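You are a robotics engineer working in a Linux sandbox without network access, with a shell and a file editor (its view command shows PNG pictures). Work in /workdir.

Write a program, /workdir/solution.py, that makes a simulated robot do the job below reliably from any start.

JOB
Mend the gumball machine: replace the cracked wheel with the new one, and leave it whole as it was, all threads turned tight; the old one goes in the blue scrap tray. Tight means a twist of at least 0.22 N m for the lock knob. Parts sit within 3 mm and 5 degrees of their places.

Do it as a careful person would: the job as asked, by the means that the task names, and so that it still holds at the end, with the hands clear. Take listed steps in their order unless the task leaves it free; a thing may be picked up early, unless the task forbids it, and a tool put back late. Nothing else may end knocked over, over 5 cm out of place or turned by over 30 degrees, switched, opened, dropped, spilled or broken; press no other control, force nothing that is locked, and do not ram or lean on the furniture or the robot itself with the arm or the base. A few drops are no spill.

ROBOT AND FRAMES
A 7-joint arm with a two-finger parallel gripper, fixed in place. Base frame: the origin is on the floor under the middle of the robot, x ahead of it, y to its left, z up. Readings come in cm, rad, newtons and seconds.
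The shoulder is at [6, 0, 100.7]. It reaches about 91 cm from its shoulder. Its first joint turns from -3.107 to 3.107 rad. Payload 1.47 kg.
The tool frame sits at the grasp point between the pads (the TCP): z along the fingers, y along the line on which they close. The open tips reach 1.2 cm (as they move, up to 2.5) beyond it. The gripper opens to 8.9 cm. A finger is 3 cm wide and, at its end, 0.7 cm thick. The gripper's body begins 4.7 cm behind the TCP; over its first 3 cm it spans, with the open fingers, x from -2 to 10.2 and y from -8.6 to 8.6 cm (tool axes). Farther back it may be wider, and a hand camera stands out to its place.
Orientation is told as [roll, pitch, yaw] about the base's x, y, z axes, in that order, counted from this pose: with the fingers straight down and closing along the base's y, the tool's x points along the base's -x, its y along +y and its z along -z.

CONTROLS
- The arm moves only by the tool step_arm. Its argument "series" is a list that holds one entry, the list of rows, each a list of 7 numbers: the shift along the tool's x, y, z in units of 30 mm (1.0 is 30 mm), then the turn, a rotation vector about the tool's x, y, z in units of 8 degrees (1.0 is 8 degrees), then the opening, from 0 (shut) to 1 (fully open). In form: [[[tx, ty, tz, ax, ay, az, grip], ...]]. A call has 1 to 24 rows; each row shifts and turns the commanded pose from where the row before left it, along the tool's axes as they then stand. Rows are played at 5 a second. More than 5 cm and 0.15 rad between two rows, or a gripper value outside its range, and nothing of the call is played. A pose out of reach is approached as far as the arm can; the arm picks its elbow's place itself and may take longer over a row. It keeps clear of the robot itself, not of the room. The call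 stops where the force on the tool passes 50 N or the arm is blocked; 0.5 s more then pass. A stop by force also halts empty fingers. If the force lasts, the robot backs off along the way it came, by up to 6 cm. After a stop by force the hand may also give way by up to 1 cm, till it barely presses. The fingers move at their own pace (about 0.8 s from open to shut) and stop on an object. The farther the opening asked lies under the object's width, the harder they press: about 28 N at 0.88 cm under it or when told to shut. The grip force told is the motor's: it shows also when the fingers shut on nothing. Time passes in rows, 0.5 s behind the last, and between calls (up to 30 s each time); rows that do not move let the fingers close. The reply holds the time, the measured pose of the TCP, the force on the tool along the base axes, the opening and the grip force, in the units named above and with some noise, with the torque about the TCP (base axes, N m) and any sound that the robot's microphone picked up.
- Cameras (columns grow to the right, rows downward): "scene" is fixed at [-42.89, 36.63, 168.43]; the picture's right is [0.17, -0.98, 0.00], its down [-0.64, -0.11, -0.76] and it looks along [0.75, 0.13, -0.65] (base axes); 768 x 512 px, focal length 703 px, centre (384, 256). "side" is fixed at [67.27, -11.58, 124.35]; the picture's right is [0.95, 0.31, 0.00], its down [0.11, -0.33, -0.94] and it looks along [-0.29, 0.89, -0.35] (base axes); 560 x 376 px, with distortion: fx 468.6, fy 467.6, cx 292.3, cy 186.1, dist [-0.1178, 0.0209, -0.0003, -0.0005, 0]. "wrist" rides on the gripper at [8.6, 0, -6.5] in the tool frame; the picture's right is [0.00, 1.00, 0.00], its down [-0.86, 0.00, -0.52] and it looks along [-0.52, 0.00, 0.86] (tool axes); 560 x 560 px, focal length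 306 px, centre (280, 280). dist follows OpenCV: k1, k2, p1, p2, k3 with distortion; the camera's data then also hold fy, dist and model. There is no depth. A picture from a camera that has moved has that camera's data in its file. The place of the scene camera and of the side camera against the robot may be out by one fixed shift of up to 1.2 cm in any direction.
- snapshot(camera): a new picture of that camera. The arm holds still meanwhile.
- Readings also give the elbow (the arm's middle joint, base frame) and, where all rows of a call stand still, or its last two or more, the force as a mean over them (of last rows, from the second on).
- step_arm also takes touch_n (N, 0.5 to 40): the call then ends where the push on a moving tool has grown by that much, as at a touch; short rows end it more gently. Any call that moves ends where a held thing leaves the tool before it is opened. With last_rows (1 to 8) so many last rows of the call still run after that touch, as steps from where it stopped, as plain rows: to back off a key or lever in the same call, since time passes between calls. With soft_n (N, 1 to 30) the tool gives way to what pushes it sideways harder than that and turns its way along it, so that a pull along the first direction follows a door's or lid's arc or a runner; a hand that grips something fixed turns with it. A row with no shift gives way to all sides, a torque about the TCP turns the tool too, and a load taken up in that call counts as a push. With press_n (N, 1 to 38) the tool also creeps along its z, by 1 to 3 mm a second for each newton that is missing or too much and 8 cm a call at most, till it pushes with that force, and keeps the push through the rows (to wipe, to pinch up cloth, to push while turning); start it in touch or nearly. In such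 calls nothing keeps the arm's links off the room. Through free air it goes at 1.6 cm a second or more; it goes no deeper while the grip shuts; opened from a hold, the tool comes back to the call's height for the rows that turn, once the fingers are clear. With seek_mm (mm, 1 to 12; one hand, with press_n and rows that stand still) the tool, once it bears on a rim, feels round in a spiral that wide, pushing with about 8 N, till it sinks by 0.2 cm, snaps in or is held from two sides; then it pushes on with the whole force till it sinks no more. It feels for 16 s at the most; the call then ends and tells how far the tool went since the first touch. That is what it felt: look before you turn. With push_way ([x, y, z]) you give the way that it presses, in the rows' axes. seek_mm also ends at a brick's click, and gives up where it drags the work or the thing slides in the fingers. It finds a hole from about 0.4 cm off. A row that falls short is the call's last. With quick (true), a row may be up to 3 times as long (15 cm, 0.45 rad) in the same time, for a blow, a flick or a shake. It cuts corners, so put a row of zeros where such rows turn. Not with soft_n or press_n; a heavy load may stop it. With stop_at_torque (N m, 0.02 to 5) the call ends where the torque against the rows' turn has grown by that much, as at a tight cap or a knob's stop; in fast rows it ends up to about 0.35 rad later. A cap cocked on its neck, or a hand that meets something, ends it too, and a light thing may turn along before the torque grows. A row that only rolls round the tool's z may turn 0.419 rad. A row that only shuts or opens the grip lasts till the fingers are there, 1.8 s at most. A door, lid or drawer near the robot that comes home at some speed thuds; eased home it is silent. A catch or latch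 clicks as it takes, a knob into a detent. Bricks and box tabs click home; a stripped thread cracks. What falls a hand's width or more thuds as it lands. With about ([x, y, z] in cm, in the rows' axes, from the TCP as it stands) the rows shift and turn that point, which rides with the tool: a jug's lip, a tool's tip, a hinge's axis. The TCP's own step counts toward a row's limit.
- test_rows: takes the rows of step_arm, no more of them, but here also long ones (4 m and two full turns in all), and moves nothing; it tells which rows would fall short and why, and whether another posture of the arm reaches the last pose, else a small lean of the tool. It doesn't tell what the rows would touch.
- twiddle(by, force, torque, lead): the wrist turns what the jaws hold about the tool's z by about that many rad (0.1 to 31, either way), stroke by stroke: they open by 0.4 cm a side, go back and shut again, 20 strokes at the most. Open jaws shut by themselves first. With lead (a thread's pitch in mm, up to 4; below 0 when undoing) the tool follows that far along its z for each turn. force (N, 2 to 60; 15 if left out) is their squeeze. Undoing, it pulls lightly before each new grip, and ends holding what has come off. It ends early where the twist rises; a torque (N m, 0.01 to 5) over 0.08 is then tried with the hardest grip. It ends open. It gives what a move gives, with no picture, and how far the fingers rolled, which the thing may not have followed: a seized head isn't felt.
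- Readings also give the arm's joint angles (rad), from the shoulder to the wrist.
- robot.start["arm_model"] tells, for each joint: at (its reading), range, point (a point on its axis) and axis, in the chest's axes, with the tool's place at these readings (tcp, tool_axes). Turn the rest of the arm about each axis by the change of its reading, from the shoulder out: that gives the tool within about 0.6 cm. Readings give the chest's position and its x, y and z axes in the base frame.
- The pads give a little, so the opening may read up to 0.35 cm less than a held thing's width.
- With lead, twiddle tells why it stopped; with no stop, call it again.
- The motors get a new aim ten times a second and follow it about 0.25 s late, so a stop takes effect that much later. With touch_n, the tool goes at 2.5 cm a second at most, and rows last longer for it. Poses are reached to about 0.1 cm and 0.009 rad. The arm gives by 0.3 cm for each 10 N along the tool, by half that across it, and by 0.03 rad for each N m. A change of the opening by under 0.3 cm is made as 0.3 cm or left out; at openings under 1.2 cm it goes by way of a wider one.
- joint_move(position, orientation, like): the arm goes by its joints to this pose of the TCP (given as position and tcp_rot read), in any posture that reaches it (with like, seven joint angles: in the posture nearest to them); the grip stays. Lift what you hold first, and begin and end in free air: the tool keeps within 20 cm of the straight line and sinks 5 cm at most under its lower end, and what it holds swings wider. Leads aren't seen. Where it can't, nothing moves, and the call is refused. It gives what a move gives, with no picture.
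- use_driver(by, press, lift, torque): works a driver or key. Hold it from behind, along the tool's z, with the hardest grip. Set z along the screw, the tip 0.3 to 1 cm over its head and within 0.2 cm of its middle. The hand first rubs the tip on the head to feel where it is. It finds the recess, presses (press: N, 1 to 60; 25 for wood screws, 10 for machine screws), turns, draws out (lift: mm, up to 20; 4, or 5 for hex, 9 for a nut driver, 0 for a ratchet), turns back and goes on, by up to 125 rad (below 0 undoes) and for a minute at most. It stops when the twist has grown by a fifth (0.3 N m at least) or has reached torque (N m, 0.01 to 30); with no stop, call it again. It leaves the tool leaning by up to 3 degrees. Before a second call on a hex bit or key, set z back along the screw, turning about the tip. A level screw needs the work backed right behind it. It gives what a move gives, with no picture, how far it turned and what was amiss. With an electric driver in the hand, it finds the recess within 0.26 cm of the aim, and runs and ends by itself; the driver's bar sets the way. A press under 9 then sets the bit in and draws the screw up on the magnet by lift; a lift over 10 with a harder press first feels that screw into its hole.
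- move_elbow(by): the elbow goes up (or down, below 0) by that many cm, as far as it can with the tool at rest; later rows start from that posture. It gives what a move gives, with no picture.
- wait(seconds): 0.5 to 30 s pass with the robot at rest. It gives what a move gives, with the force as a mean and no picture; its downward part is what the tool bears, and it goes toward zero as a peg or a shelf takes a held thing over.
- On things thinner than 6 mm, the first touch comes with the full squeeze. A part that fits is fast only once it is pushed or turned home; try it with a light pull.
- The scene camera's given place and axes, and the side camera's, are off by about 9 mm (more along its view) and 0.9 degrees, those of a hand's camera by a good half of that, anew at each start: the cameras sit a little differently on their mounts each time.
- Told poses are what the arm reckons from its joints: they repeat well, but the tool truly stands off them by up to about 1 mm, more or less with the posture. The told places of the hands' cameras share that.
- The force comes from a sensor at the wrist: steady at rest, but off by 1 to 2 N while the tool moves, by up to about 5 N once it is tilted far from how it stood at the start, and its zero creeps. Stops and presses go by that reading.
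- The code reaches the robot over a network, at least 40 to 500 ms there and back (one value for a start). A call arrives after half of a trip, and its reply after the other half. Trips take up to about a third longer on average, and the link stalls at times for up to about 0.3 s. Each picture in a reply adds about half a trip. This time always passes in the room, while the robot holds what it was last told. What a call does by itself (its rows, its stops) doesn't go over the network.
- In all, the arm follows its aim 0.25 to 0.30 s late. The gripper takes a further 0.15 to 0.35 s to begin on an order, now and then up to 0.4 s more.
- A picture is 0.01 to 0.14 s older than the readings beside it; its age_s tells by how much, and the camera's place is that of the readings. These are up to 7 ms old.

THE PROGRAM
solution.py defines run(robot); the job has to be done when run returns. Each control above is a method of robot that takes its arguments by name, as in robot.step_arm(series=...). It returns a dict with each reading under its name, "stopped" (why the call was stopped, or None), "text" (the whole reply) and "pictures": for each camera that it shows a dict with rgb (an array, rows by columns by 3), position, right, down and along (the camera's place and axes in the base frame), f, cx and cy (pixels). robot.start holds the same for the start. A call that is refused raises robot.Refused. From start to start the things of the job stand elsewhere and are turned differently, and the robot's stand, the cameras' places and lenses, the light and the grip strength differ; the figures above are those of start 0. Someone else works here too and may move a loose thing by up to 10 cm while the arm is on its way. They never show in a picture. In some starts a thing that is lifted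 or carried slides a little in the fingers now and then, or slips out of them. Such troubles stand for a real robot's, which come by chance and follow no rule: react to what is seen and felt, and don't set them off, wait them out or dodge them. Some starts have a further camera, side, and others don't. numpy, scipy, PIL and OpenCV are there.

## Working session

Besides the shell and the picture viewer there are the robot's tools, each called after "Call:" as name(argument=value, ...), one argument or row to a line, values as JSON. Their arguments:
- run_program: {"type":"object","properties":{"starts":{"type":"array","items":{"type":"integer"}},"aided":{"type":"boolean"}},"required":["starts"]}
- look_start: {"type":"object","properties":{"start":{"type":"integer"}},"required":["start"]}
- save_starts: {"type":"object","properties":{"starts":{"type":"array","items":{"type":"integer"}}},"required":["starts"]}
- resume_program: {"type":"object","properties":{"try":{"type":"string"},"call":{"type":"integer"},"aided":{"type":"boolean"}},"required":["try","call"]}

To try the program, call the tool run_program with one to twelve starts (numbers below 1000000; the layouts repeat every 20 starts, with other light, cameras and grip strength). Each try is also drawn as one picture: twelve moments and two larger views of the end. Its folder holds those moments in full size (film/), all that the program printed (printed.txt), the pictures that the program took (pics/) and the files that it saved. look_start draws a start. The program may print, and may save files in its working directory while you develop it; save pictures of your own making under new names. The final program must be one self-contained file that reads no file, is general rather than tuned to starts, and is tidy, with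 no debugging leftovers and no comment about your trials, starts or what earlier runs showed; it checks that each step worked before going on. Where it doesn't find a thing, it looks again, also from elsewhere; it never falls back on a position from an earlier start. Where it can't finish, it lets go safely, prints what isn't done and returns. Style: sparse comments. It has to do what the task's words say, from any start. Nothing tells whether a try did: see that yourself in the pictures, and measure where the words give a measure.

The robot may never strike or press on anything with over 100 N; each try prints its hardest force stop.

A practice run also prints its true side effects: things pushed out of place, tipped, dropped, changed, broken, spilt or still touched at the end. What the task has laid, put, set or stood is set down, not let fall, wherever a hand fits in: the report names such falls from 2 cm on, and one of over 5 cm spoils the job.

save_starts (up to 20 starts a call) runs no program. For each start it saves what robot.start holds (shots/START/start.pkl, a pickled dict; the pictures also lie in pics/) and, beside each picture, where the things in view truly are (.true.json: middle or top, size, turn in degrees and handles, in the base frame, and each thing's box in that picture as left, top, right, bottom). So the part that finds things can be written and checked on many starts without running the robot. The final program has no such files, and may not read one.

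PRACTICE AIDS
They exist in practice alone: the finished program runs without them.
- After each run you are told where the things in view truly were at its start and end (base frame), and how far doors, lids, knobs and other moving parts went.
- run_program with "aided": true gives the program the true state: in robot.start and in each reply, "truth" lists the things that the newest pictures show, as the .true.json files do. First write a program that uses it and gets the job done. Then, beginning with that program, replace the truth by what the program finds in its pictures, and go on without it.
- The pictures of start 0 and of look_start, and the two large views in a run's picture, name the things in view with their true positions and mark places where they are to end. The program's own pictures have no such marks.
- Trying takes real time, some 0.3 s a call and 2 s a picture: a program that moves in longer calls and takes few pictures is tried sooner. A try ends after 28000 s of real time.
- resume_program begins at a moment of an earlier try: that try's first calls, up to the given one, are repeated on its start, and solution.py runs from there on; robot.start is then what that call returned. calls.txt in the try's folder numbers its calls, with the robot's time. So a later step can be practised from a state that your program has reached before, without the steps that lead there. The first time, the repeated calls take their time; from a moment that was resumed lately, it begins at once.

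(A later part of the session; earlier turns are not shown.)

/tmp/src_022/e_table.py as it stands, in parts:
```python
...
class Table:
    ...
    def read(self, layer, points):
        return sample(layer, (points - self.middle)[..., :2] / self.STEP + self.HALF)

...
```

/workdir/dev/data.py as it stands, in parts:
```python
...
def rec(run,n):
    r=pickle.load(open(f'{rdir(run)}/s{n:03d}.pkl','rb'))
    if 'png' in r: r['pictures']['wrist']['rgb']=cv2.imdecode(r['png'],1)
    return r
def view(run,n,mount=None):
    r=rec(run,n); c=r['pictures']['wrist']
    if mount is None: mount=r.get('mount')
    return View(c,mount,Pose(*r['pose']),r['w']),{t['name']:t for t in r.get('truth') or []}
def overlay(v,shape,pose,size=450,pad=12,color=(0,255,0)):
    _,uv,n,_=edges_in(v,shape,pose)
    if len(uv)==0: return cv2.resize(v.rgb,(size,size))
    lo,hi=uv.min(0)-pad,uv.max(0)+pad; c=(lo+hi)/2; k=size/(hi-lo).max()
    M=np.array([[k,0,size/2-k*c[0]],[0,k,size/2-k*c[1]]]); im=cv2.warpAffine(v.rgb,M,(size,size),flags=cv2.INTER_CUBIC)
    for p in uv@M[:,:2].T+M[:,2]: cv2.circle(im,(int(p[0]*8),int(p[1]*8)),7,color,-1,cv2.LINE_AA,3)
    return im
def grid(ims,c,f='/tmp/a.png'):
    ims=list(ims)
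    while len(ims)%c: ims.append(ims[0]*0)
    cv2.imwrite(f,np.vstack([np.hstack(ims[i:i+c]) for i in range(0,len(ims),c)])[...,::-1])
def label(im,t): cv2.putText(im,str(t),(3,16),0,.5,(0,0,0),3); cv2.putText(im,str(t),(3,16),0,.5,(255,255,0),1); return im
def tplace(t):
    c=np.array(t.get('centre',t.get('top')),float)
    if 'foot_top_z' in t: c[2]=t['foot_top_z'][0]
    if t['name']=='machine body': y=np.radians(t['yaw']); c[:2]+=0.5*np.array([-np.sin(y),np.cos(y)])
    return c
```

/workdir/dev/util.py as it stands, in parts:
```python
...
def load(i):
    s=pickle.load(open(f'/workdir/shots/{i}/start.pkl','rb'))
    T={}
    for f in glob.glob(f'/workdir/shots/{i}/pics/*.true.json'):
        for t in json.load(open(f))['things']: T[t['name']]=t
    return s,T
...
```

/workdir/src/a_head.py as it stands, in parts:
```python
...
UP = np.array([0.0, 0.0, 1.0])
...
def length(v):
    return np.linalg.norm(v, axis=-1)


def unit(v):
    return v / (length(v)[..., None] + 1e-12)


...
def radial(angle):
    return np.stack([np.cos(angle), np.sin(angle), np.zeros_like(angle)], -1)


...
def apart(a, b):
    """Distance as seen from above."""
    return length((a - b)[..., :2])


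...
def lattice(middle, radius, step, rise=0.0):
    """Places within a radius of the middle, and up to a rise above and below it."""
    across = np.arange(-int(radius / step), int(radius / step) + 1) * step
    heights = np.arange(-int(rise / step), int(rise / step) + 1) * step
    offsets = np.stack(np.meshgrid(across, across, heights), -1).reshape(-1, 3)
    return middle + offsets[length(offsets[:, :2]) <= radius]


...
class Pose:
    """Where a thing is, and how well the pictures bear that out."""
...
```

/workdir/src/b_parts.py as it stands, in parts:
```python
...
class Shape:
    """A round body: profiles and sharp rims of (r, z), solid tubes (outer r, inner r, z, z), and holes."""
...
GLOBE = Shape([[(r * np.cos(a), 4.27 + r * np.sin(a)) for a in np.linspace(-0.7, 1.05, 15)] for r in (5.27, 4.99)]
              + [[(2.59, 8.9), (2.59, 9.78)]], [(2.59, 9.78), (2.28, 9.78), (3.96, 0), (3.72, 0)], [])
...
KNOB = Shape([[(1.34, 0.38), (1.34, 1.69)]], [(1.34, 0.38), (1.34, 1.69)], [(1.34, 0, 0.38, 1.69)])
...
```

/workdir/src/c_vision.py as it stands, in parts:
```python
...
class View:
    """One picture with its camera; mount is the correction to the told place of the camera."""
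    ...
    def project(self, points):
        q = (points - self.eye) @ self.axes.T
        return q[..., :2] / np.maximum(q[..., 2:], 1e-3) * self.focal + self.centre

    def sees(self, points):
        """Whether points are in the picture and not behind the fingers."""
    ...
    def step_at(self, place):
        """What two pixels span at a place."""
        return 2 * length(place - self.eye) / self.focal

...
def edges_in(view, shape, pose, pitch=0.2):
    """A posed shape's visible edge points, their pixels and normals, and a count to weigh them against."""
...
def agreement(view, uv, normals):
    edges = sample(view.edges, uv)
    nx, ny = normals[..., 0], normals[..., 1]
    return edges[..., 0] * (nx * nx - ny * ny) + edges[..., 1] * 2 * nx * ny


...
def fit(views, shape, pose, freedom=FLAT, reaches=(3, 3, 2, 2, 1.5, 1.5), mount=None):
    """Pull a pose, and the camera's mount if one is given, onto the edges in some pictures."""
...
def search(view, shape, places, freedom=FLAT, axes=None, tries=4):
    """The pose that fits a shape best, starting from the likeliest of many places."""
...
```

View /tmp/a.png

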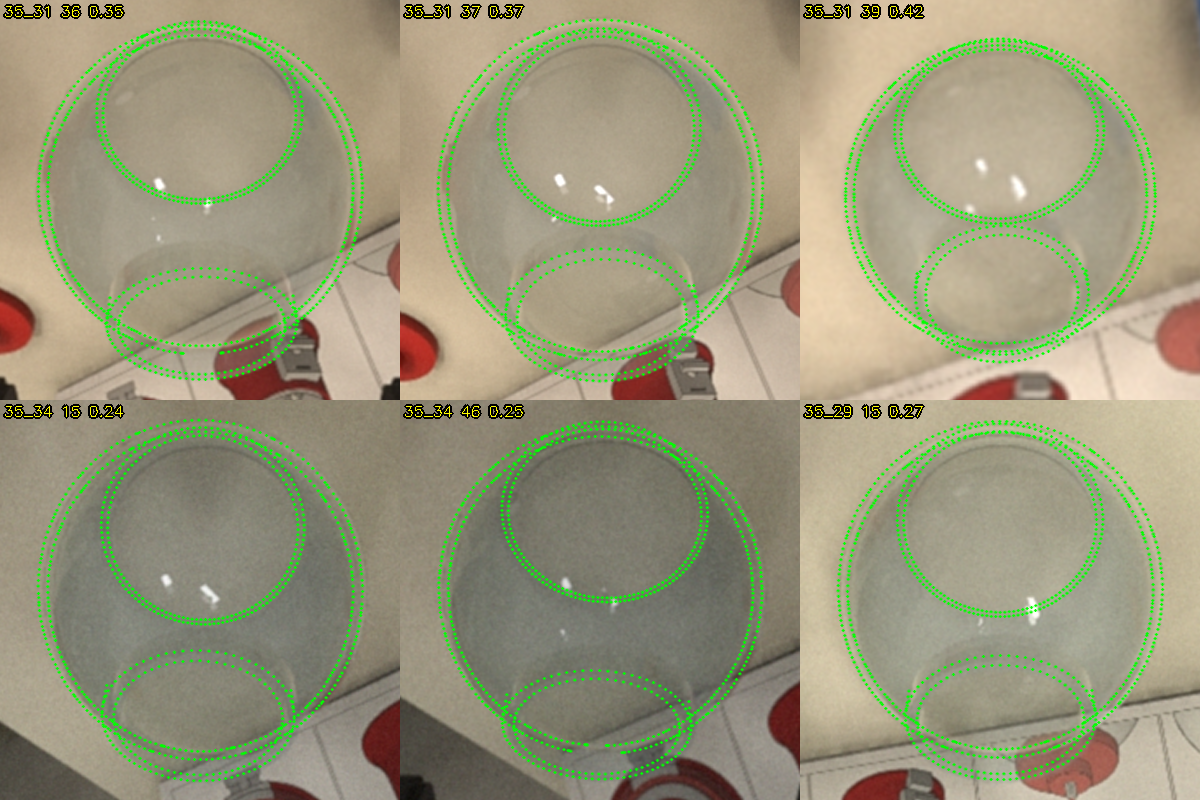

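```bash
cd /workdir && cat > /tmp/g2.py <<'EOF'
import sys; sys.path.insert(0,'/workdir/dev')
from data import *
import re,os
cases=[]
for s in (20,21,22,23,24,25,28,29,31,34,38,39):
    L=open(f'/workdir/runs/035_start{s}/log.txt').read().split('\n'); last=None; got=[]
    for l in L:
        m=re.search(r'look s(\d+)',l)
        if m: last=int(m[1])
        if 'note_part' in l and 'globe' in l and last not in got: got.append(last)
    cases+=[(f'35_{s}',n) for n in got[:9]]
pickle.dump(cases,open('/tmp/gcases.pkl','wb'))
def scaled(r,k):
    c=dict(r['pictures']['wrist']); c['rgb']=cv2.resize(c['rgb'].astype(np.float32),None,fx=1/k,fy=1/k,interpolation=cv2.INTER_AREA)
    for q in ('f','cx','cy'): c[q]=c[q]/k
    return View(c,r['mount'],Pose(*r['pose']),r['w'])
R={1:[],2:[],2.8:[]}
for run,n in cases:
    r=rec(run,n); t={t['name']:t for t in r['truth']}
    if 'clear globe' not in t: continue
    c=tplace(t['clear globe']); c[2]=r['machine'][2]
    row=[]
    for k in R:
        v=scaled(r,k)
        if v.sees(c+4.5*UP+5*radial(np.arange(6.))).mean()<0.8: break
        p=search(v,GLOBE,lattice(c+(0.3,0.2,0),1.0,v.step_at(c)))
        pl=lattice(c,13,max(0.25,v.step_at(c))); pl=pl[apart(pl,c)>2.5]; q=search(v,GLOBE,pl)
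        R[k].append((p.score,q.score if apart(q.place,c)>1 else 0,*(p.place-c)[:2],v.grain)); row.append('%.2f/%.2f e%.2f'%(p.score,R[k][-1][1],apart(p.place,c)))
    if row: print(run,n,'%.0f'%length(v.eye-c),*row,sep='  ')
for k in R: a=np.array(R[k]); print(k,np.percentile(a[:,0],[0,10,50]),np.percentile(a[:,1],[50,90,100]),np.percentile(length(a[:,2:4]),[50,90,100]))
EOF
python3 /tmp/g2.py | awk 'NR%3==0 || /\[/'
```

```text
35_20  36  36  0.43/0.21 e0.16  0.49/0.22 e0.26  0.51/0.24 e0.21
35_20  39  21  0.37/0.17 e0.19  0.44/0.22 e0.32  0.41/0.23 e0.40
35_21  15  22  0.45/0.20 e0.06  0.43/0.17 e0.04  0.36/0.15 e0.23
35_21  37  18  0.45/0.16 e0.10  0.45/0.19 e0.11  0.41/0.20 e0.16
35_22  42  21  0.37/0.19 e0.35  0.43/0.25 e0.39  0.39/0.29 e0.40
35_23  15  21  0.48/0.17 e0.08  0.48/0.25 e0.25  0.44/0.26 e0.31
35_23  37  17  0.47/0.17 e0.08  0.44/0.17 e0.03  0.41/0.17 e0.22
35_24  41  20  0.44/0.23 e0.17  0.46/0.26 e0.04  0.39/0.26 e0.32
35_28  15  22  0.43/0.19 e0.03  0.54/0.25 e0.05  0.52/0.21 e0.18
35_28  38  18  0.44/0.15 e0.12  0.48/0.17 e0.06  0.49/0.18 e0.19
35_29  17  39  0.41/0.25 e0.10  0.56/0.34 e0.03  0.59/0.34 e0.08
35_31  36  22  0.38/0.18 e0.21  0.40/0.20 e0.26  0.36/0.19 e0.28
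35_31  39  38  0.41/0.21 e0.28  0.53/0.27 e0.19  0.54/0.30 e0.19
35_31  42  22  0.37/0.19 e0.19  0.39/0.19 e0.27  0.35/0.17 e0.29
35_34  17  38  0.36/0.15 e0.03  0.58/0.22 e0.07  0.62/0.24 e0.09
35_34  46  22  0.29/0.16 e0.17  0.39/0.20 e0.32  0.41/0.20 e0.28
35_38  39  23  0.40/0.17 e0.27  0.43/0.11 e0.32  0.41/0.10 e0.30
35_39  15  22  0.53/0.21 e0.17  0.45/0.17 e0.34  0.40/0.18 e0.35
35_39  38  18  0.46/0.16 e0.29  0.45/0.14 e0.30  0.45/0.13 e0.32
1 [0.28 0.35 0.4 ] [0.17 0.22 0.27] [0.17 0.28 0.42]
2 [0.37 0.39 0.45] [0.2  0.26 0.34] [0.23 0.33 0.39]
2.8 [0.33 0.35 0.41] [0.19 0.29 0.34] [0.28 0.36 0.41]
```

```bash
cd /workdir && for s in 20 21 22 23 24 28 38 39; do awk '/put_on globe/{f=1} /take lid/{f=0} f' runs/035_start$s/log.txt | grep 'note_hold\|feel\|see_seated' | sed 's/\[[0-9. ]*\] sc/sc/; s/yaw [-0-9]* lean/lean/; s/(true.*//' | cut -c6-100 | tr -s ' ' | tr '\n' ';'; echo; done; cat > /tmp/g3.py <<'EOF'
import sys; sys.path.insert(0,'/workdir/dev')
from data import *
cases=pickle.load(open('/tmp/gcases.pkl','rb'))
rs=np.arange(2.0,5.6,0.04); zs=np.arange(-0.4,10.4,0.06); A=np.zeros((len(zs),len(rs))); N=0; S=np.zeros(len(rs)); S2=[]
for run,n in cases:
    v,t=view(run,n)
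    if 'clear globe' not in t: continue
    c=tplace(t['clear globe'])
    if length(v.eye-c)>26 or v.sees(c+4.5*UP+5*radial(np.arange(6.))).mean()<0.8: continue
    c=fit([v],Shape([],[(2.59,9.78),(2.28,9.78)],[]),Pose(c),reaches=(2,2,1.5)).place
    a=np.linspace(0,2*np.pi,72,endpoint=False)
    P=c+rs[None,:,None,None]*radial(a)+zs[:,None,None,None]*UP
    uv=v.project(P); al=unit(v.project(P+0.01*radial(a+np.pi/2))-uv)
    A+=agreement(v,uv,al[...,::-1]*(1,-1)).mean(-1); N+=1
    row=[]
    for r in np.arange(4.6,5.5,0.04):
        sh=Shape([[(r*np.cos(a),4.27+r*np.sin(a)) for a in np.linspace(-0.7,1.05,15)]],[],[])
        _,uv,nn,_=edges_in(v,sh,Pose(c)); row.append(agreement(v,uv,nn).mean())
    S2.append(row)
A/=N; print(N); print(dict(zip(np.arange(4.6,5.5,0.04).round(2).tolist(),np.mean(S2,0).round(2).tolist())))
from scipy.ndimage import maximum_filter
for i,j in zip(*np.nonzero((A==maximum_filter(A,5))&(A>0.1))): print('r %.2f z %.2f  %.2f'%(rs[j],zs[i],A[i,j]),end='; ')
EOF
python3 /tmp/g3.py
```

```text
 note_hold -> hold [ 3.39 0.01 10.8 ] sc 0.38 lean 0.2 ERR [0.23 0.16 0.02] ; note_hold -> hold [ 3.4 0.02 10.78] sc 0.37 lean 0.3 ERR [0.18 0.08 0.02] ; see_seated -> globe sc 0.57 lean 0.0 ERR [-0.01 0.12 0.07] ;
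 note_hold -> hold [ 3.54 0.04 10.79] sc 0.45 lean 0.3 ERR [-0.05 0.06 -0.03] ; note_hold -> hold [ 3.54 0.06 10.73] sc 0.46 lean 0.4 ERR [-0.03 0.1 0.1 ] ; see_seated -> globe sc 0.60 lean 0.0 ERR [-0.1 0.11 0.08] ;
 note_hold -> hold [ 3.5 0. 10.76] sc 0.40 lean 0.4 ERR [ 0.2 0.05 -0.01] ; note_hold -> hold [ 3.49 -0.01 10.78] sc 0.40 lean 0.3 ERR [ 0.26 0.06 -0.04] ; see_seated -> globe sc 0.55 lean 0.0 ERR [0.1 0.08 0.03] ;
 note_hold -> hold [ 3.44 0.03 10.79] sc 0.45 lean 0.7 ERR [-0.04 -0.03 -0.07] ; note_hold -> hold [ 3.47 0.06 10.76] sc 0.48 lean 0.2 ERR [-0.07 0.05 -0.05] ; see_seated -> globe sc 0.60 lean 0.0 ERR [-0.01 0.01 0.03] ;
 note_hold -> hold [ 3.87 -0.01 10.76] sc 0.49 lean 3.4 ERR [-0.15 -0.01 0.27] ; note_hold -> hold [ 3.93 -0.03 10.85] sc 0.47 lean 0.3 ERR [0.16 0.07 0.1 ] ; see_seated -> globe sc 0.59 lean 0.0 ERR [0.14 0.03 0.06] ;
 note_hold -> hold [ 3.66 -0.01 10.69] sc 0.48 lean 0.1 ERR [-0.06 0.08 -0.03] ; note_hold -> hold [ 3.71 0.01 10.64] sc 0.51 lean 0.3 ERR [-0.15 0.16 0.02] ; see_seated -> globe sc 0.54 lean 0.0 ERR [-0.27 0.08 0.1 ] ;
 note_hold -> hold [ 3.45 0.04 10.83] sc 0.46 lean 0.5 ERR [ 0.05 0.06 -0.03] ; note_hold -> hold [ 3.47 0.08 10.81] sc 0.49 lean 0.2 ERR [-0.02 0.11 0.06] ; see_seated -> globe sc 0.61 lean 0.0 ERR [0.02 0.09 0.05] ;
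 note_hold -> hold [ 3.51 0.02 10.71] sc 0.58 lean 0.3 ERR [0.1 0.01 0. ] ; note_hold -> hold [ 3.49 0. 10.67] sc 0.56 lean 0.2 ERR [0.11 0.01 0.06] ; feel_for_hole [52.77 32.5 92.4 ]; feel_for_hole -> [52.69 32.22 92.27]; see_seated -> globe sc 0.61 lean 0.0 ERR [0.03 0.01 0.07] ;
44
{4.6: 0.21, 4.64: 0.25, 4.68: 0.3, 4.72: 0.34, 4.76: 0.4, 4.8: 0.44, 4.84: 0.45, 4.88: 0.45, 4.92: 0.45, 4.96: 0.48, 5.0: 0.52, 5.04: 0.56, 5.08: 0.6, 5.12: 0.59, 5.16: 0.54, 5.2: 0.5, 5.24: 0.5, 5.28: 0.46, 5.32: 0.36, 5.36: 0.23, 5.4: 0.14, 5.44: 0.08, 5.48: 0.05}
r 3.80 z -0.16  0.43; r 3.56 z 0.20  0.41; r 3.88 z 0.50  0.34; r 3.64 z 0.80  0.37; r 4.84 z 2.54  0.29; r 4.64 z 2.84  0.23; r 5.28 z 4.10  0.35; r 5.28 z 4.40  0.35; r 5.24 z 4.82  0.35; r 5.20 z 5.12  0.34; r 5.12 z 5.60  0.31; r 4.68 z 6.68  0.29; r 4.56 z 6.92  0.29; r 4.44 z 7.16  0.29; r 4.12 z 7.34  0.28; r 3.16 z 8.24  0.21; r 2.48 z 8.72  0.40; r 2.28 z 8.84  0.35; r 2.00 z 9.14  0.24; r 2.56 z 9.80  0.35; r 2.36 z 9.92  0.28; 
```

```bash
cd /workdir && cat > /tmp/g4.py <<'EOF'
import sys; sys.path.insert(0,'/workdir/dev')
from data import *
cases=pickle.load(open('/tmp/gcases.pkl','rb'))[::2]
def reblur(self,s,floor):
    self.smooth = cv2.GaussianBlur(self.rgb.astype(np.float32), (0, 0), s)
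    gx, gy = (cv2.Sobel(self.smooth, cv2.CV_32F, *way) / 8 for way in ((1, 0), (0, 1)))
    xx, yy, xy = (gx * gx).mean(-1), (gy * gy).mean(-1), (gx * gy).mean(-1)
    self.steepness = np.sqrt(xx + yy)
    self.grain = max(floor, float(np.percentile(np.r_[self.steepness[self.steepness > 0.03], 0], 35)))
    self.edges = np.dstack([xx - yy, 2 * xy]) / (xx + yy + (2.5 * self.grain) ** 2)[..., None]
def G(radii,rims): return Shape([[(r * np.cos(a), 4.27 + r * np.sin(a)) for a in np.linspace(-0.7, 1.05, 15)] for r in radii]+[[(2.59, 8.9), (2.59, 9.78)]],rims,[])
r4=GLOBE.rims; more=[(3.9,0.55),(3.66,0.75),(2.5,8.74)]
V={'a':(0.8,0.5,GLOBE),'b':(1.3,0.25,GLOBE),'c':(1.3,0.25,G((5.27,4.99),r4+more)),'d':(1.3,0.25,G((5.27,5.06,4.82),r4+more)),'e':(1.8,0.15,G((5.27,5.06,4.82),r4+more)),'f':(1.3,0.25,G((5.08,),r4+more))}
R={k:[] for k in V}
for run,n in cases:
    v,t=view(run,n)
    if 'clear globe' not in t: continue
    c=tplace(t['clear globe'])
    if v.sees(c+4.5*UP+5*radial(np.arange(6.))).mean()<0.8: continue
    for k,(s,fl,sh) in V.items():
        reblur(v,s,fl)
        p=search(v,sh,lattice(c+(0.3,0.2,0),1.0,v.step_at(c)))
        pl=lattice(c,13,max(0.25,v.step_at(c))); pl=pl[apart(pl,c)>2.5]; q=search(v,sh,pl)
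        R[k].append((p.score,q.score if apart(q.place,c)>1 else 0,*(p.place-c)[:2],v.grain))
for k in R: a=np.array(R[k]); print(k,np.percentile(a[:,0],[0,10,50]),np.percentile(a[:,1],[50,90,100]),np.percentile(length(a[:,2:4]),[50,90,100]),np.percentile(a[:,4],[0,50,100]))
EOF
python3 /tmp/g4.py
```

```text
a [0.28 0.35 0.42] [0.18 0.22 0.25] [0.17 0.29 0.29] [0.5  0.75 1.03]
b [0.29 0.33 0.38] [0.16 0.19 0.24] [0.18 0.27 0.31] [0.34 0.54 0.68]
c [0.26 0.3  0.35] [0.16 0.19 0.25] [0.16 0.28 0.31] [0.34 0.54 0.68]
d [0.3  0.32 0.35] [0.16 0.19 0.24] [0.11 0.2  0.29] [0.34 0.54 0.68]
e [0.26 0.28 0.32] [0.13 0.18 0.22] [0.11 0.28 0.31] [0.27 0.43 0.57]
f [0.3  0.33 0.36] [0.18 0.22 0.26] [0.11 0.25 0.28] [0.34 0.54 0.68]
```

```bash
cd /workdir && cat > dev/ev.py <<'EOF'
"""events in logs: moved things, slips, hunts, seeks"""
import sys,re,glob,numpy as np
for d in sorted(glob.glob(f'/workdir/runs/{int(sys.argv[1]):03d}_*'),key=lambda s:int(s.split('start')[1])):
    out=[]; last={}
    for l in open(d+'/log.txt'):
        t=l.split()[0]
        m=re.search(r'(note_part -> True|release) ?(\D*?) ?\[([^\]]*)\]',l)
        if l.split()[1:2]==['take']: cur=' '.join(l.split()[2:])
        if m and m[1]!='release':
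            p=np.array(m[3].split(),float)
            if m[2] in last and np.hypot(*(p-last[m[2]])[:2])>0.6: out.append('%s:%s moved %.1f'%(t,m[2],np.hypot(*(p-last[m[2]])[:2])))
            last[m[2]]=p
        for k in ('recover','hunt','feel_for_hole [','sits_well -> False','grasp -> False','align','let_go','sound','heard'):
            if k in l: out.append(t+':'+' '.join(l.split()[1:])[:34].split('[')[0].strip())
    g=re.findall(r' g ([\d.]+)',open(d+'/log.txt').read())
    print(d.split('start')[1],'g',g and g[-1],'|','; '.join(out)[:420])
EOF
python3 dev/ev.py 35; grep -A6 'left the tool' runs/035_start24/log.txt | cut -c1-150
```

```text
20 g 28.7 | 470:hunt globe; 481:hunt globe; 575:feel_for_hole
21 g 28.7 | 544:feel_for_hole; 607:feel_for_hole
22 g 21.8 | 235:hunt globe; 409:feel_for_hole; 435:sits_well -> False; 475:feel_for_hole
23 g 22.7 | 472:feel_for_hole
24 g 28.7 | 316:recover cracked wheel; 417:sits_well -> False; 605:feel_for_hole; 626:lock knob moved 0.8; 639:lock knob moved 0.8; 675:feel_for_hole
25 g 21.7 | 390:sits_well -> False; 442:sits_well -> False; 501:sits_well -> False; 501:let_go
28 g 26.8 | 472:feel_for_hole; 695:grasp -> False w 4.36 F; 695:let_go
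29 g 28.7 | 220:hunt globe; 286:recover cracked wheel; 386:grasp -> False w 3.2 F; 390:baffle plate moved 9.7; 390:let_go
31 g 28.7 | 227:hunt globe; 391:feel_for_hole; 426:hunt globe; 434:hunt globe; 442:hunt globe; 452:hunt globe; 461:hunt globe; 464:let_go
34 g 28.7 | 248:hunt globe; 412:feel_for_hole; 479:feel_for_hole; 506:sits_well -> False; 574:hunt globe; 612:hunt globe; 655:hunt globe; 695:hunt globe; 735:hunt globe; 775:hunt globe; 810:let_go
38 g 28.8 | 372:grasp -> False w 3.19 F; 377:baffle plate moved 9.0
39 g 28.8 | 501:feel_for_hole; 569:feel_for_hole
 316     > [48.97, 50.11, 90.48] F [-0.6, -0.7, -1.7] w 0.61 stopped in row 18: the held thing left the tool; the commanded pose is now the measured o
 316  recover cracked wheel
 321  take cracked wheel
 323     look s20 [ 43.68  49.32 100.15] j [ 0.7  0.2  0.4  1.8 -0.9  0.8 -1.7]
 323   note_machine -> True [49.62 50.26 74.03] sc 0.75 yaw -0 lean 0.0 ERR [0.17 0.11 0.03] (true yaw -45.0 tilt 0)
 323   see_seated -> cracked wheel [49.6  50.25 78.66] sc 0.72 yaw 41 lean 0.0 ERR [0.1  0.05 0.06] (true yaw -49.0 tilt 0)
 336   grasp -> True w 2.13 F [-0.2 -2.3 -0.3] hold [1.71 0.   3.4 ] g 28.5
```

```bash
cd /workdir && for s in 22 24 34; do echo == $s; grep -B14 'sits_well -> False' runs/035_start$s/log.txt | grep -v 'look\|note_machine' | sed 's/stopped in.*//' | cut -c1-150; done; echo; echo == 24 knob; awk '/take lock knob/{f=1} f' runs/035_start24/log.txt | sed 's/stopped in.*//' | cut -c1-150 | head -32; awk '/lay_aside lock knob/{f=1} f' runs/035_start24/log.txt | sed 's/stopped in.*//' | cut -c1-150 | head -9
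```

```text
== 22
 394   thread baffle plate
 397    note_hold -> hold [1.48 0.06 3.01] [39.03 39.78 94.29] sc 0.68 yaw -44 lean 0.2 ERR [ 0.13  0.08 -0.01] (true yaw -44.0 tilt 0)
 401      > [38.47, 39.55, 96.45] F [0.0, -0.4, -0.4] w 1.76 
 405    note_hold -> hold [1.44 0.07 2.98] [38.91 39.73 94.41] sc 0.66 yaw -45 lean 0.3 ERR [0.11 0.13 0.01] (true yaw -45.0 tilt 0)
 409      > [38.25, 39.55, 96.5] F [1.1, -0.4, -0.4] w 1.76 
 409    feel_for_hole [38.25 39.55 96.5 ]
 422    feel_for_hole -> [38.29 39.51 89.15]
 428     > [38.28, 39.48, 83.96] F [0.2, -0.1, 0.2] w 1.68 
 428   release [38.94 39.68 80.72] sc 0.00 yaw -45 lean 0.3 ERR [0.04 0.08 0.02] (true yaw -54.0 tilt 0) F [ 0.2 -0.1  0.2]
 435   see_seated -> baffle plate [38.97 39.69 80.67] sc 0.76 yaw 36 lean 0.0 ERR [ 0.07  0.09 -0.03] (true yaw -54.0 tilt 0)
 435  sits_well -> False
== 24
 376   note_part -> True new wheel [40.16 61.29 74.03] sc 0.70 yaw -4 lean 0.0 ERR [0.16 0.09 0.03] (true yaw 146.0 tilt 0)
 379   grasp -> True w 2.05 F [-0.9 -1.1 -0.7] hold [ 1.75 -0.    3.33] g 28.5
 380  put_on new wheel
 386   note_hold -> hold [2.38 0.11 3.76] [44.42 53.61 93.9 ] sc 0.81 yaw -65 lean 4.2 ERR [0.02 0.11 0.4 ] (true yaw 85.0 tilt 4)
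 386   thread new wheel
 392    note_hold -> hold [2.33 0.16 3.74] [49.67 50.3  94.5 ] sc 0.81 yaw -66 lean 0.2 ERR [0.07 0.1  0.1 ] (true yaw 84.0 tilt 0)
 409     > [49.0, 50.54, 83.03] F [-2.8, 0.3, 0.9] w 2.05 
 409   release [49.67 50.28 78.68] sc 0.00 yaw -65 lean 0.1 ERR [0.07 0.08 0.08] (true yaw 84.0 tilt 0) F [-2.8  0.3  0.9]
 417   see_seated -> new wheel [49.64 50.28 78.65] sc 0.73 yaw 55 lean 0.0 ERR [0.04 0.08 0.05] (true yaw 85.0 tilt 0)
 417  sits_well -> False
== 34
 454  put_on baffle plate
 462   note_hold -> hold [1.48 0.08 3.09] [29.4  35.03 94.62] sc 0.60 yaw -45 lean 0.1 ERR [0.1  0.13 0.02] (true yaw -45.0 tilt 0)
 462   thread baffle plate
 466    note_hold -> hold [1.55 0.12 3.11] [35.37 36.3  94.33] sc 0.61 yaw -45 lean 0.1 ERR [0.07 0.2  0.03] (true yaw -45.0 tilt 0)
 479     > [34.72, 35.98, 84.87] F [0.3, 0.5, -0.6] w 1.68 
 479   feel_for_hole [34.72 35.98 84.87]
 498   feel_for_hole -> [34.8  35.94 84.08]
 498   release [35.43 36.21 80.67] sc 0.00 yaw -45 lean 0.3 ERR [ 0.03  0.21 -0.03] (true yaw -54.0 tilt 0) F [-0.9  0.8  1.6]
 506   see_seated -> baffle plate [35.45 36.21 80.68] sc 0.72 yaw 36 lean 0.0 ERR [ 0.05  0.21 -0.02] (true yaw -54.0 tilt 0)
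 506  sits_well -> False

== 24 knob
 622  take lock knob
 626     look s53 [27.55 62.23 89.01] j [ 0.9  0.8  0.5  1.2 -0.4  1.2 -1.4]
 626   note_part -> True lock knob [26.8  62.69 74.03] sc 0.50 yaw -128 lean 0.0 ERR [-0.6   0.49  0.03] (true yaw 133.0 tilt 0)
 629     look s54 [26.77 62.6  81.28] j [ 0.9  0.9  0.5  1.3 -0.4  1.1 -1.3]
 629   note_part -> True lock knob [27.12 62.5  74.03] sc 0.45 yaw -128 lean 0.0 ERR [-0.28  0.3   0.03] (true yaw 133.0 tilt 0)
 634     look s55 [27.07 62.45 76.79] j [ 0.9  0.9  0.5  1.3 -0.5  1.  -1.3]
 634   note_part -> True lock knob [27.56 62.27 74.03] sc 0.71 yaw -128 lean 0.0 ERR [0.16 0.07 0.03] (true yaw 133.0 tilt 0)
 639     look s56 [27.55 62.27 88.95] j [ 0.9  0.8  0.5  1.2 -0.4  1.2 -1.4]
 639   note_part -> True lock knob [26.84 62.7  74.03] sc 0.52 yaw -128 lean 0.0 ERR [-0.56  0.5   0.03] (true yaw 133.0 tilt 0)
 642     look s57 [26.85 62.7  81.32] j [ 0.9  0.9  0.5  1.3 -0.4  1.1 -1.3]
 642   note_part -> True lock knob [27.24 62.4  74.03] sc 0.40 yaw -128 lean 0.0 ERR [-0.16  0.2   0.03] (true yaw 133.0 tilt 0)
 648     look s58 [27.17 62.35 76.85] j [ 0.9  0.9  0.5  1.3 -0.5  1.  -1.3]
 648   note_part -> True lock knob [27.51 62.27 74.03] sc 0.73 yaw -128 lean 0.0 ERR [0.11 0.07 0.03] (true yaw 133.0 tilt 0)
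 650   grasp -> True w 2.62 F [0.3 0.2 0.4] hold [-0.35  0.    2.83] g 28.7
 652  screw_on lock knob
 658     look s59 [49.39 50.5  97.47] j [ 0.6  0.7  0.4  1.2 -0.3  1.3 -1.4]
 658   note_machine -> True [49.66 50.28 74.03] sc 0.67 yaw -0 lean 0.0 ERR [0.21 0.13 0.03] (true yaw -45.0 tilt 0)
 658   note_hold -> hold [-0.34  0.1   2.83] [49.89 50.55 94.66] sc 0.54 yaw -150 lean 5.3 ERR [0.19 0.05 0.16] (true yaw 112.0 tilt 5)
 658   thread lock knob
 661      look s60 [49.42 50.5  97.24] j [ 0.6  0.7  0.4  1.1 -0.3  1.3 -1.4]
 661    note_hold -> hold [-0.31  0.11  2.82] [49.88 50.58 94.44] sc 0.63 yaw -150 lean 5.1 ERR [0.18 0.08 0.24] (true yaw 112.0 tilt 5)
 666      > [49.46, 50.45, 96.16] F [0.1, -0.2, 0.1] w 2.62 
 670      look s61 [49.32 50.41 97.22] j [ 0.6  0.7  0.4  1.2 -0.3  1.3 -1.4]
 670    note_hold -> hold [-0.3   0.11  2.82] [49.77 50.49 94.42] sc 0.62 yaw -150 lean 5.0 ERR [0.17 0.09 0.22] (true yaw 111.0 tilt 5)
 675      > [49.35, 50.37, 95.86] F [0.7, 0.0, 0.0] w 2.62 
 675    feel_for_hole [49.35 50.37 95.86]
 688       > [49.35, 50.38, 95.85] F [-0.1, -0.4, 0.3] w 2.62 
 688    feel_for_hole -> [49.35 50.38 95.85]
 692     > [49.8, 50.37, 95.83] F [-3.6, -5.0, 2.8] w 2.62 
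 694     > [49.77, 50.33, 95.81] F [-1.7, -3.5, 1.2] w 2.62 
 702   grasp -> True w 2.7 F [ 0.6 -0.1  0.4] hold [0.04 0.   2.76] g 28.7
 705     roll 4.38 T 0.06 z 95.66 F [-2.4  0.1  1.9] k 93.0 92.9 m -45.0 
 162  lay_aside lock knob
 162   plan_spots -> {'globe': ([16.0, 77.0], 70), 'baffle plate': ([43.0, 71.0], 40), 'lid': ([36.0, 53.0], 20), 'lock knob': ([28.0, 62.0], -20)}
 169     look s8 [27.59 62.23 81.36] j [ 0.9  0.9  0.5  1.3 -0.4  1.1 -1.3]
 169   note_hold -> hold [-0.12  0.11  2.87] [27.74 62.29 78.49] sc 0.64 yaw -128 lean 0.2 ERR [ 0.14 -0.01 -0.01] (true yaw 133.0 tilt 0)
 174     > [27.46, 62.2, 76.85] F [-0.3, 0.1, 0.6] w 2.62 
 174   release [27.59 62.26 73.98] sc 0.00 yaw -128 lean 0.2 ERR [ 0.19  0.06 -0.02] (true yaw 133.0 tilt 0) F [-0.3  0.1  0.6]
 180     look s9 [27.44 62.2  81.32] j [ 0.9  0.9  0.5  1.3 -0.4  1.1 -1.3]
 180   note_part -> True lock knob [27.53 62.26 74.03] sc 0.67 yaw -128 lean 0.0 ERR [0.13 0.06 0.03] (true yaw 133.0 tilt 0)
 180  take lid
```

```bash
cd /workdir && cat > /tmp/g5.py <<'EOF'
import sys; sys.path.insert(0,'/workdir/dev')
from data import *
ims=[]
for run,n in (('35_24',9),('35_24',53),('35_24',54)):
    v,t=view(run,n); c=tplace(t['lock knob'])+(0.15,0.06,0); p=fit([v],KNOB,Pose(c)); q=search(v,KNOB,lattice(c,1,v.step_at(c)))
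    ims.append(label(overlay(v,KNOB,p,400,25),'%s %d %.2f %.2f %s'%(run,n,p.score,q.score,q.place-c)))
grid(ims,3)
EOF
python3 /tmp/g5.py; cat dev/maps.py | head -40
```

```text
import sys; sys.path.insert(0,'/workdir/dev')
from data import *
def mapimg(run,k=2,plan=True):
    mid,bare,mar,walls,c=pickle.load(open(rdir(run)+'/table.pkl','rb'))
    j=Job.__new__(Job); j.parts=list_parts(); j.knob,j.lid,j.globe,j.baffle,j.old,j.new=j.parts; j.held=None
    V=[view(run,n)[0] for n in (0,1,2,3,4,6,5)]; mount=rec(run,5)['mount']
    j.machine=Pose(mid); j.tray=find_tray(V[5],mid[2],mid,50); j.new.pose=Pose(c[-1,:3]*(1,1,0)+mid[2]*UP)
    T=j.table=Table(mid)
    for v in V: v.aim(mount); T.add(v,j.columns())
    T.finish(j.columns())
    im=np.zeros(T.bare.shape+(3,))+40
    for v in (V[2],V[1],V[5],V[0]):
        s=v.sees(T.cells); im[s]=sample(v.smooth,v.project(T.cells))[s]
    im[T.bare]*=(.6,1,.6); im[T.walls==0]*=(1,.5,.5)
    im=cv2.resize(im.astype('u1'),None,fx=k,fy=k,interpolation=cv2.INTER_NEAREST)
    px=lambda p:tuple(int(x) for x in ((p[:2]-mid[:2])*2+110.5)*k)
    for col in j.columns(): cv2.circle(im,px(col),int(col[3]*2*k),(0,0,255),1)
    if plan:
      t=time.time()
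      for p,(s,y) in j.plan_spots().items():
        cv2.circle(im,px(s),int(p.radius*2*k),(255,0,255),2); cv2.line(im,px(s),px(s-(9+6*p.tilt)*radial(y)),(255,255,0),1)
    return label(np.ascontiguousarray(im[::-1][30*k:180*k,20*k:170*k]),run)
if __name__=='__main__': grid([mapimg(r,int(sys.argv[2])) for r in sys.argv[3:]],int(sys.argv[1]))
```

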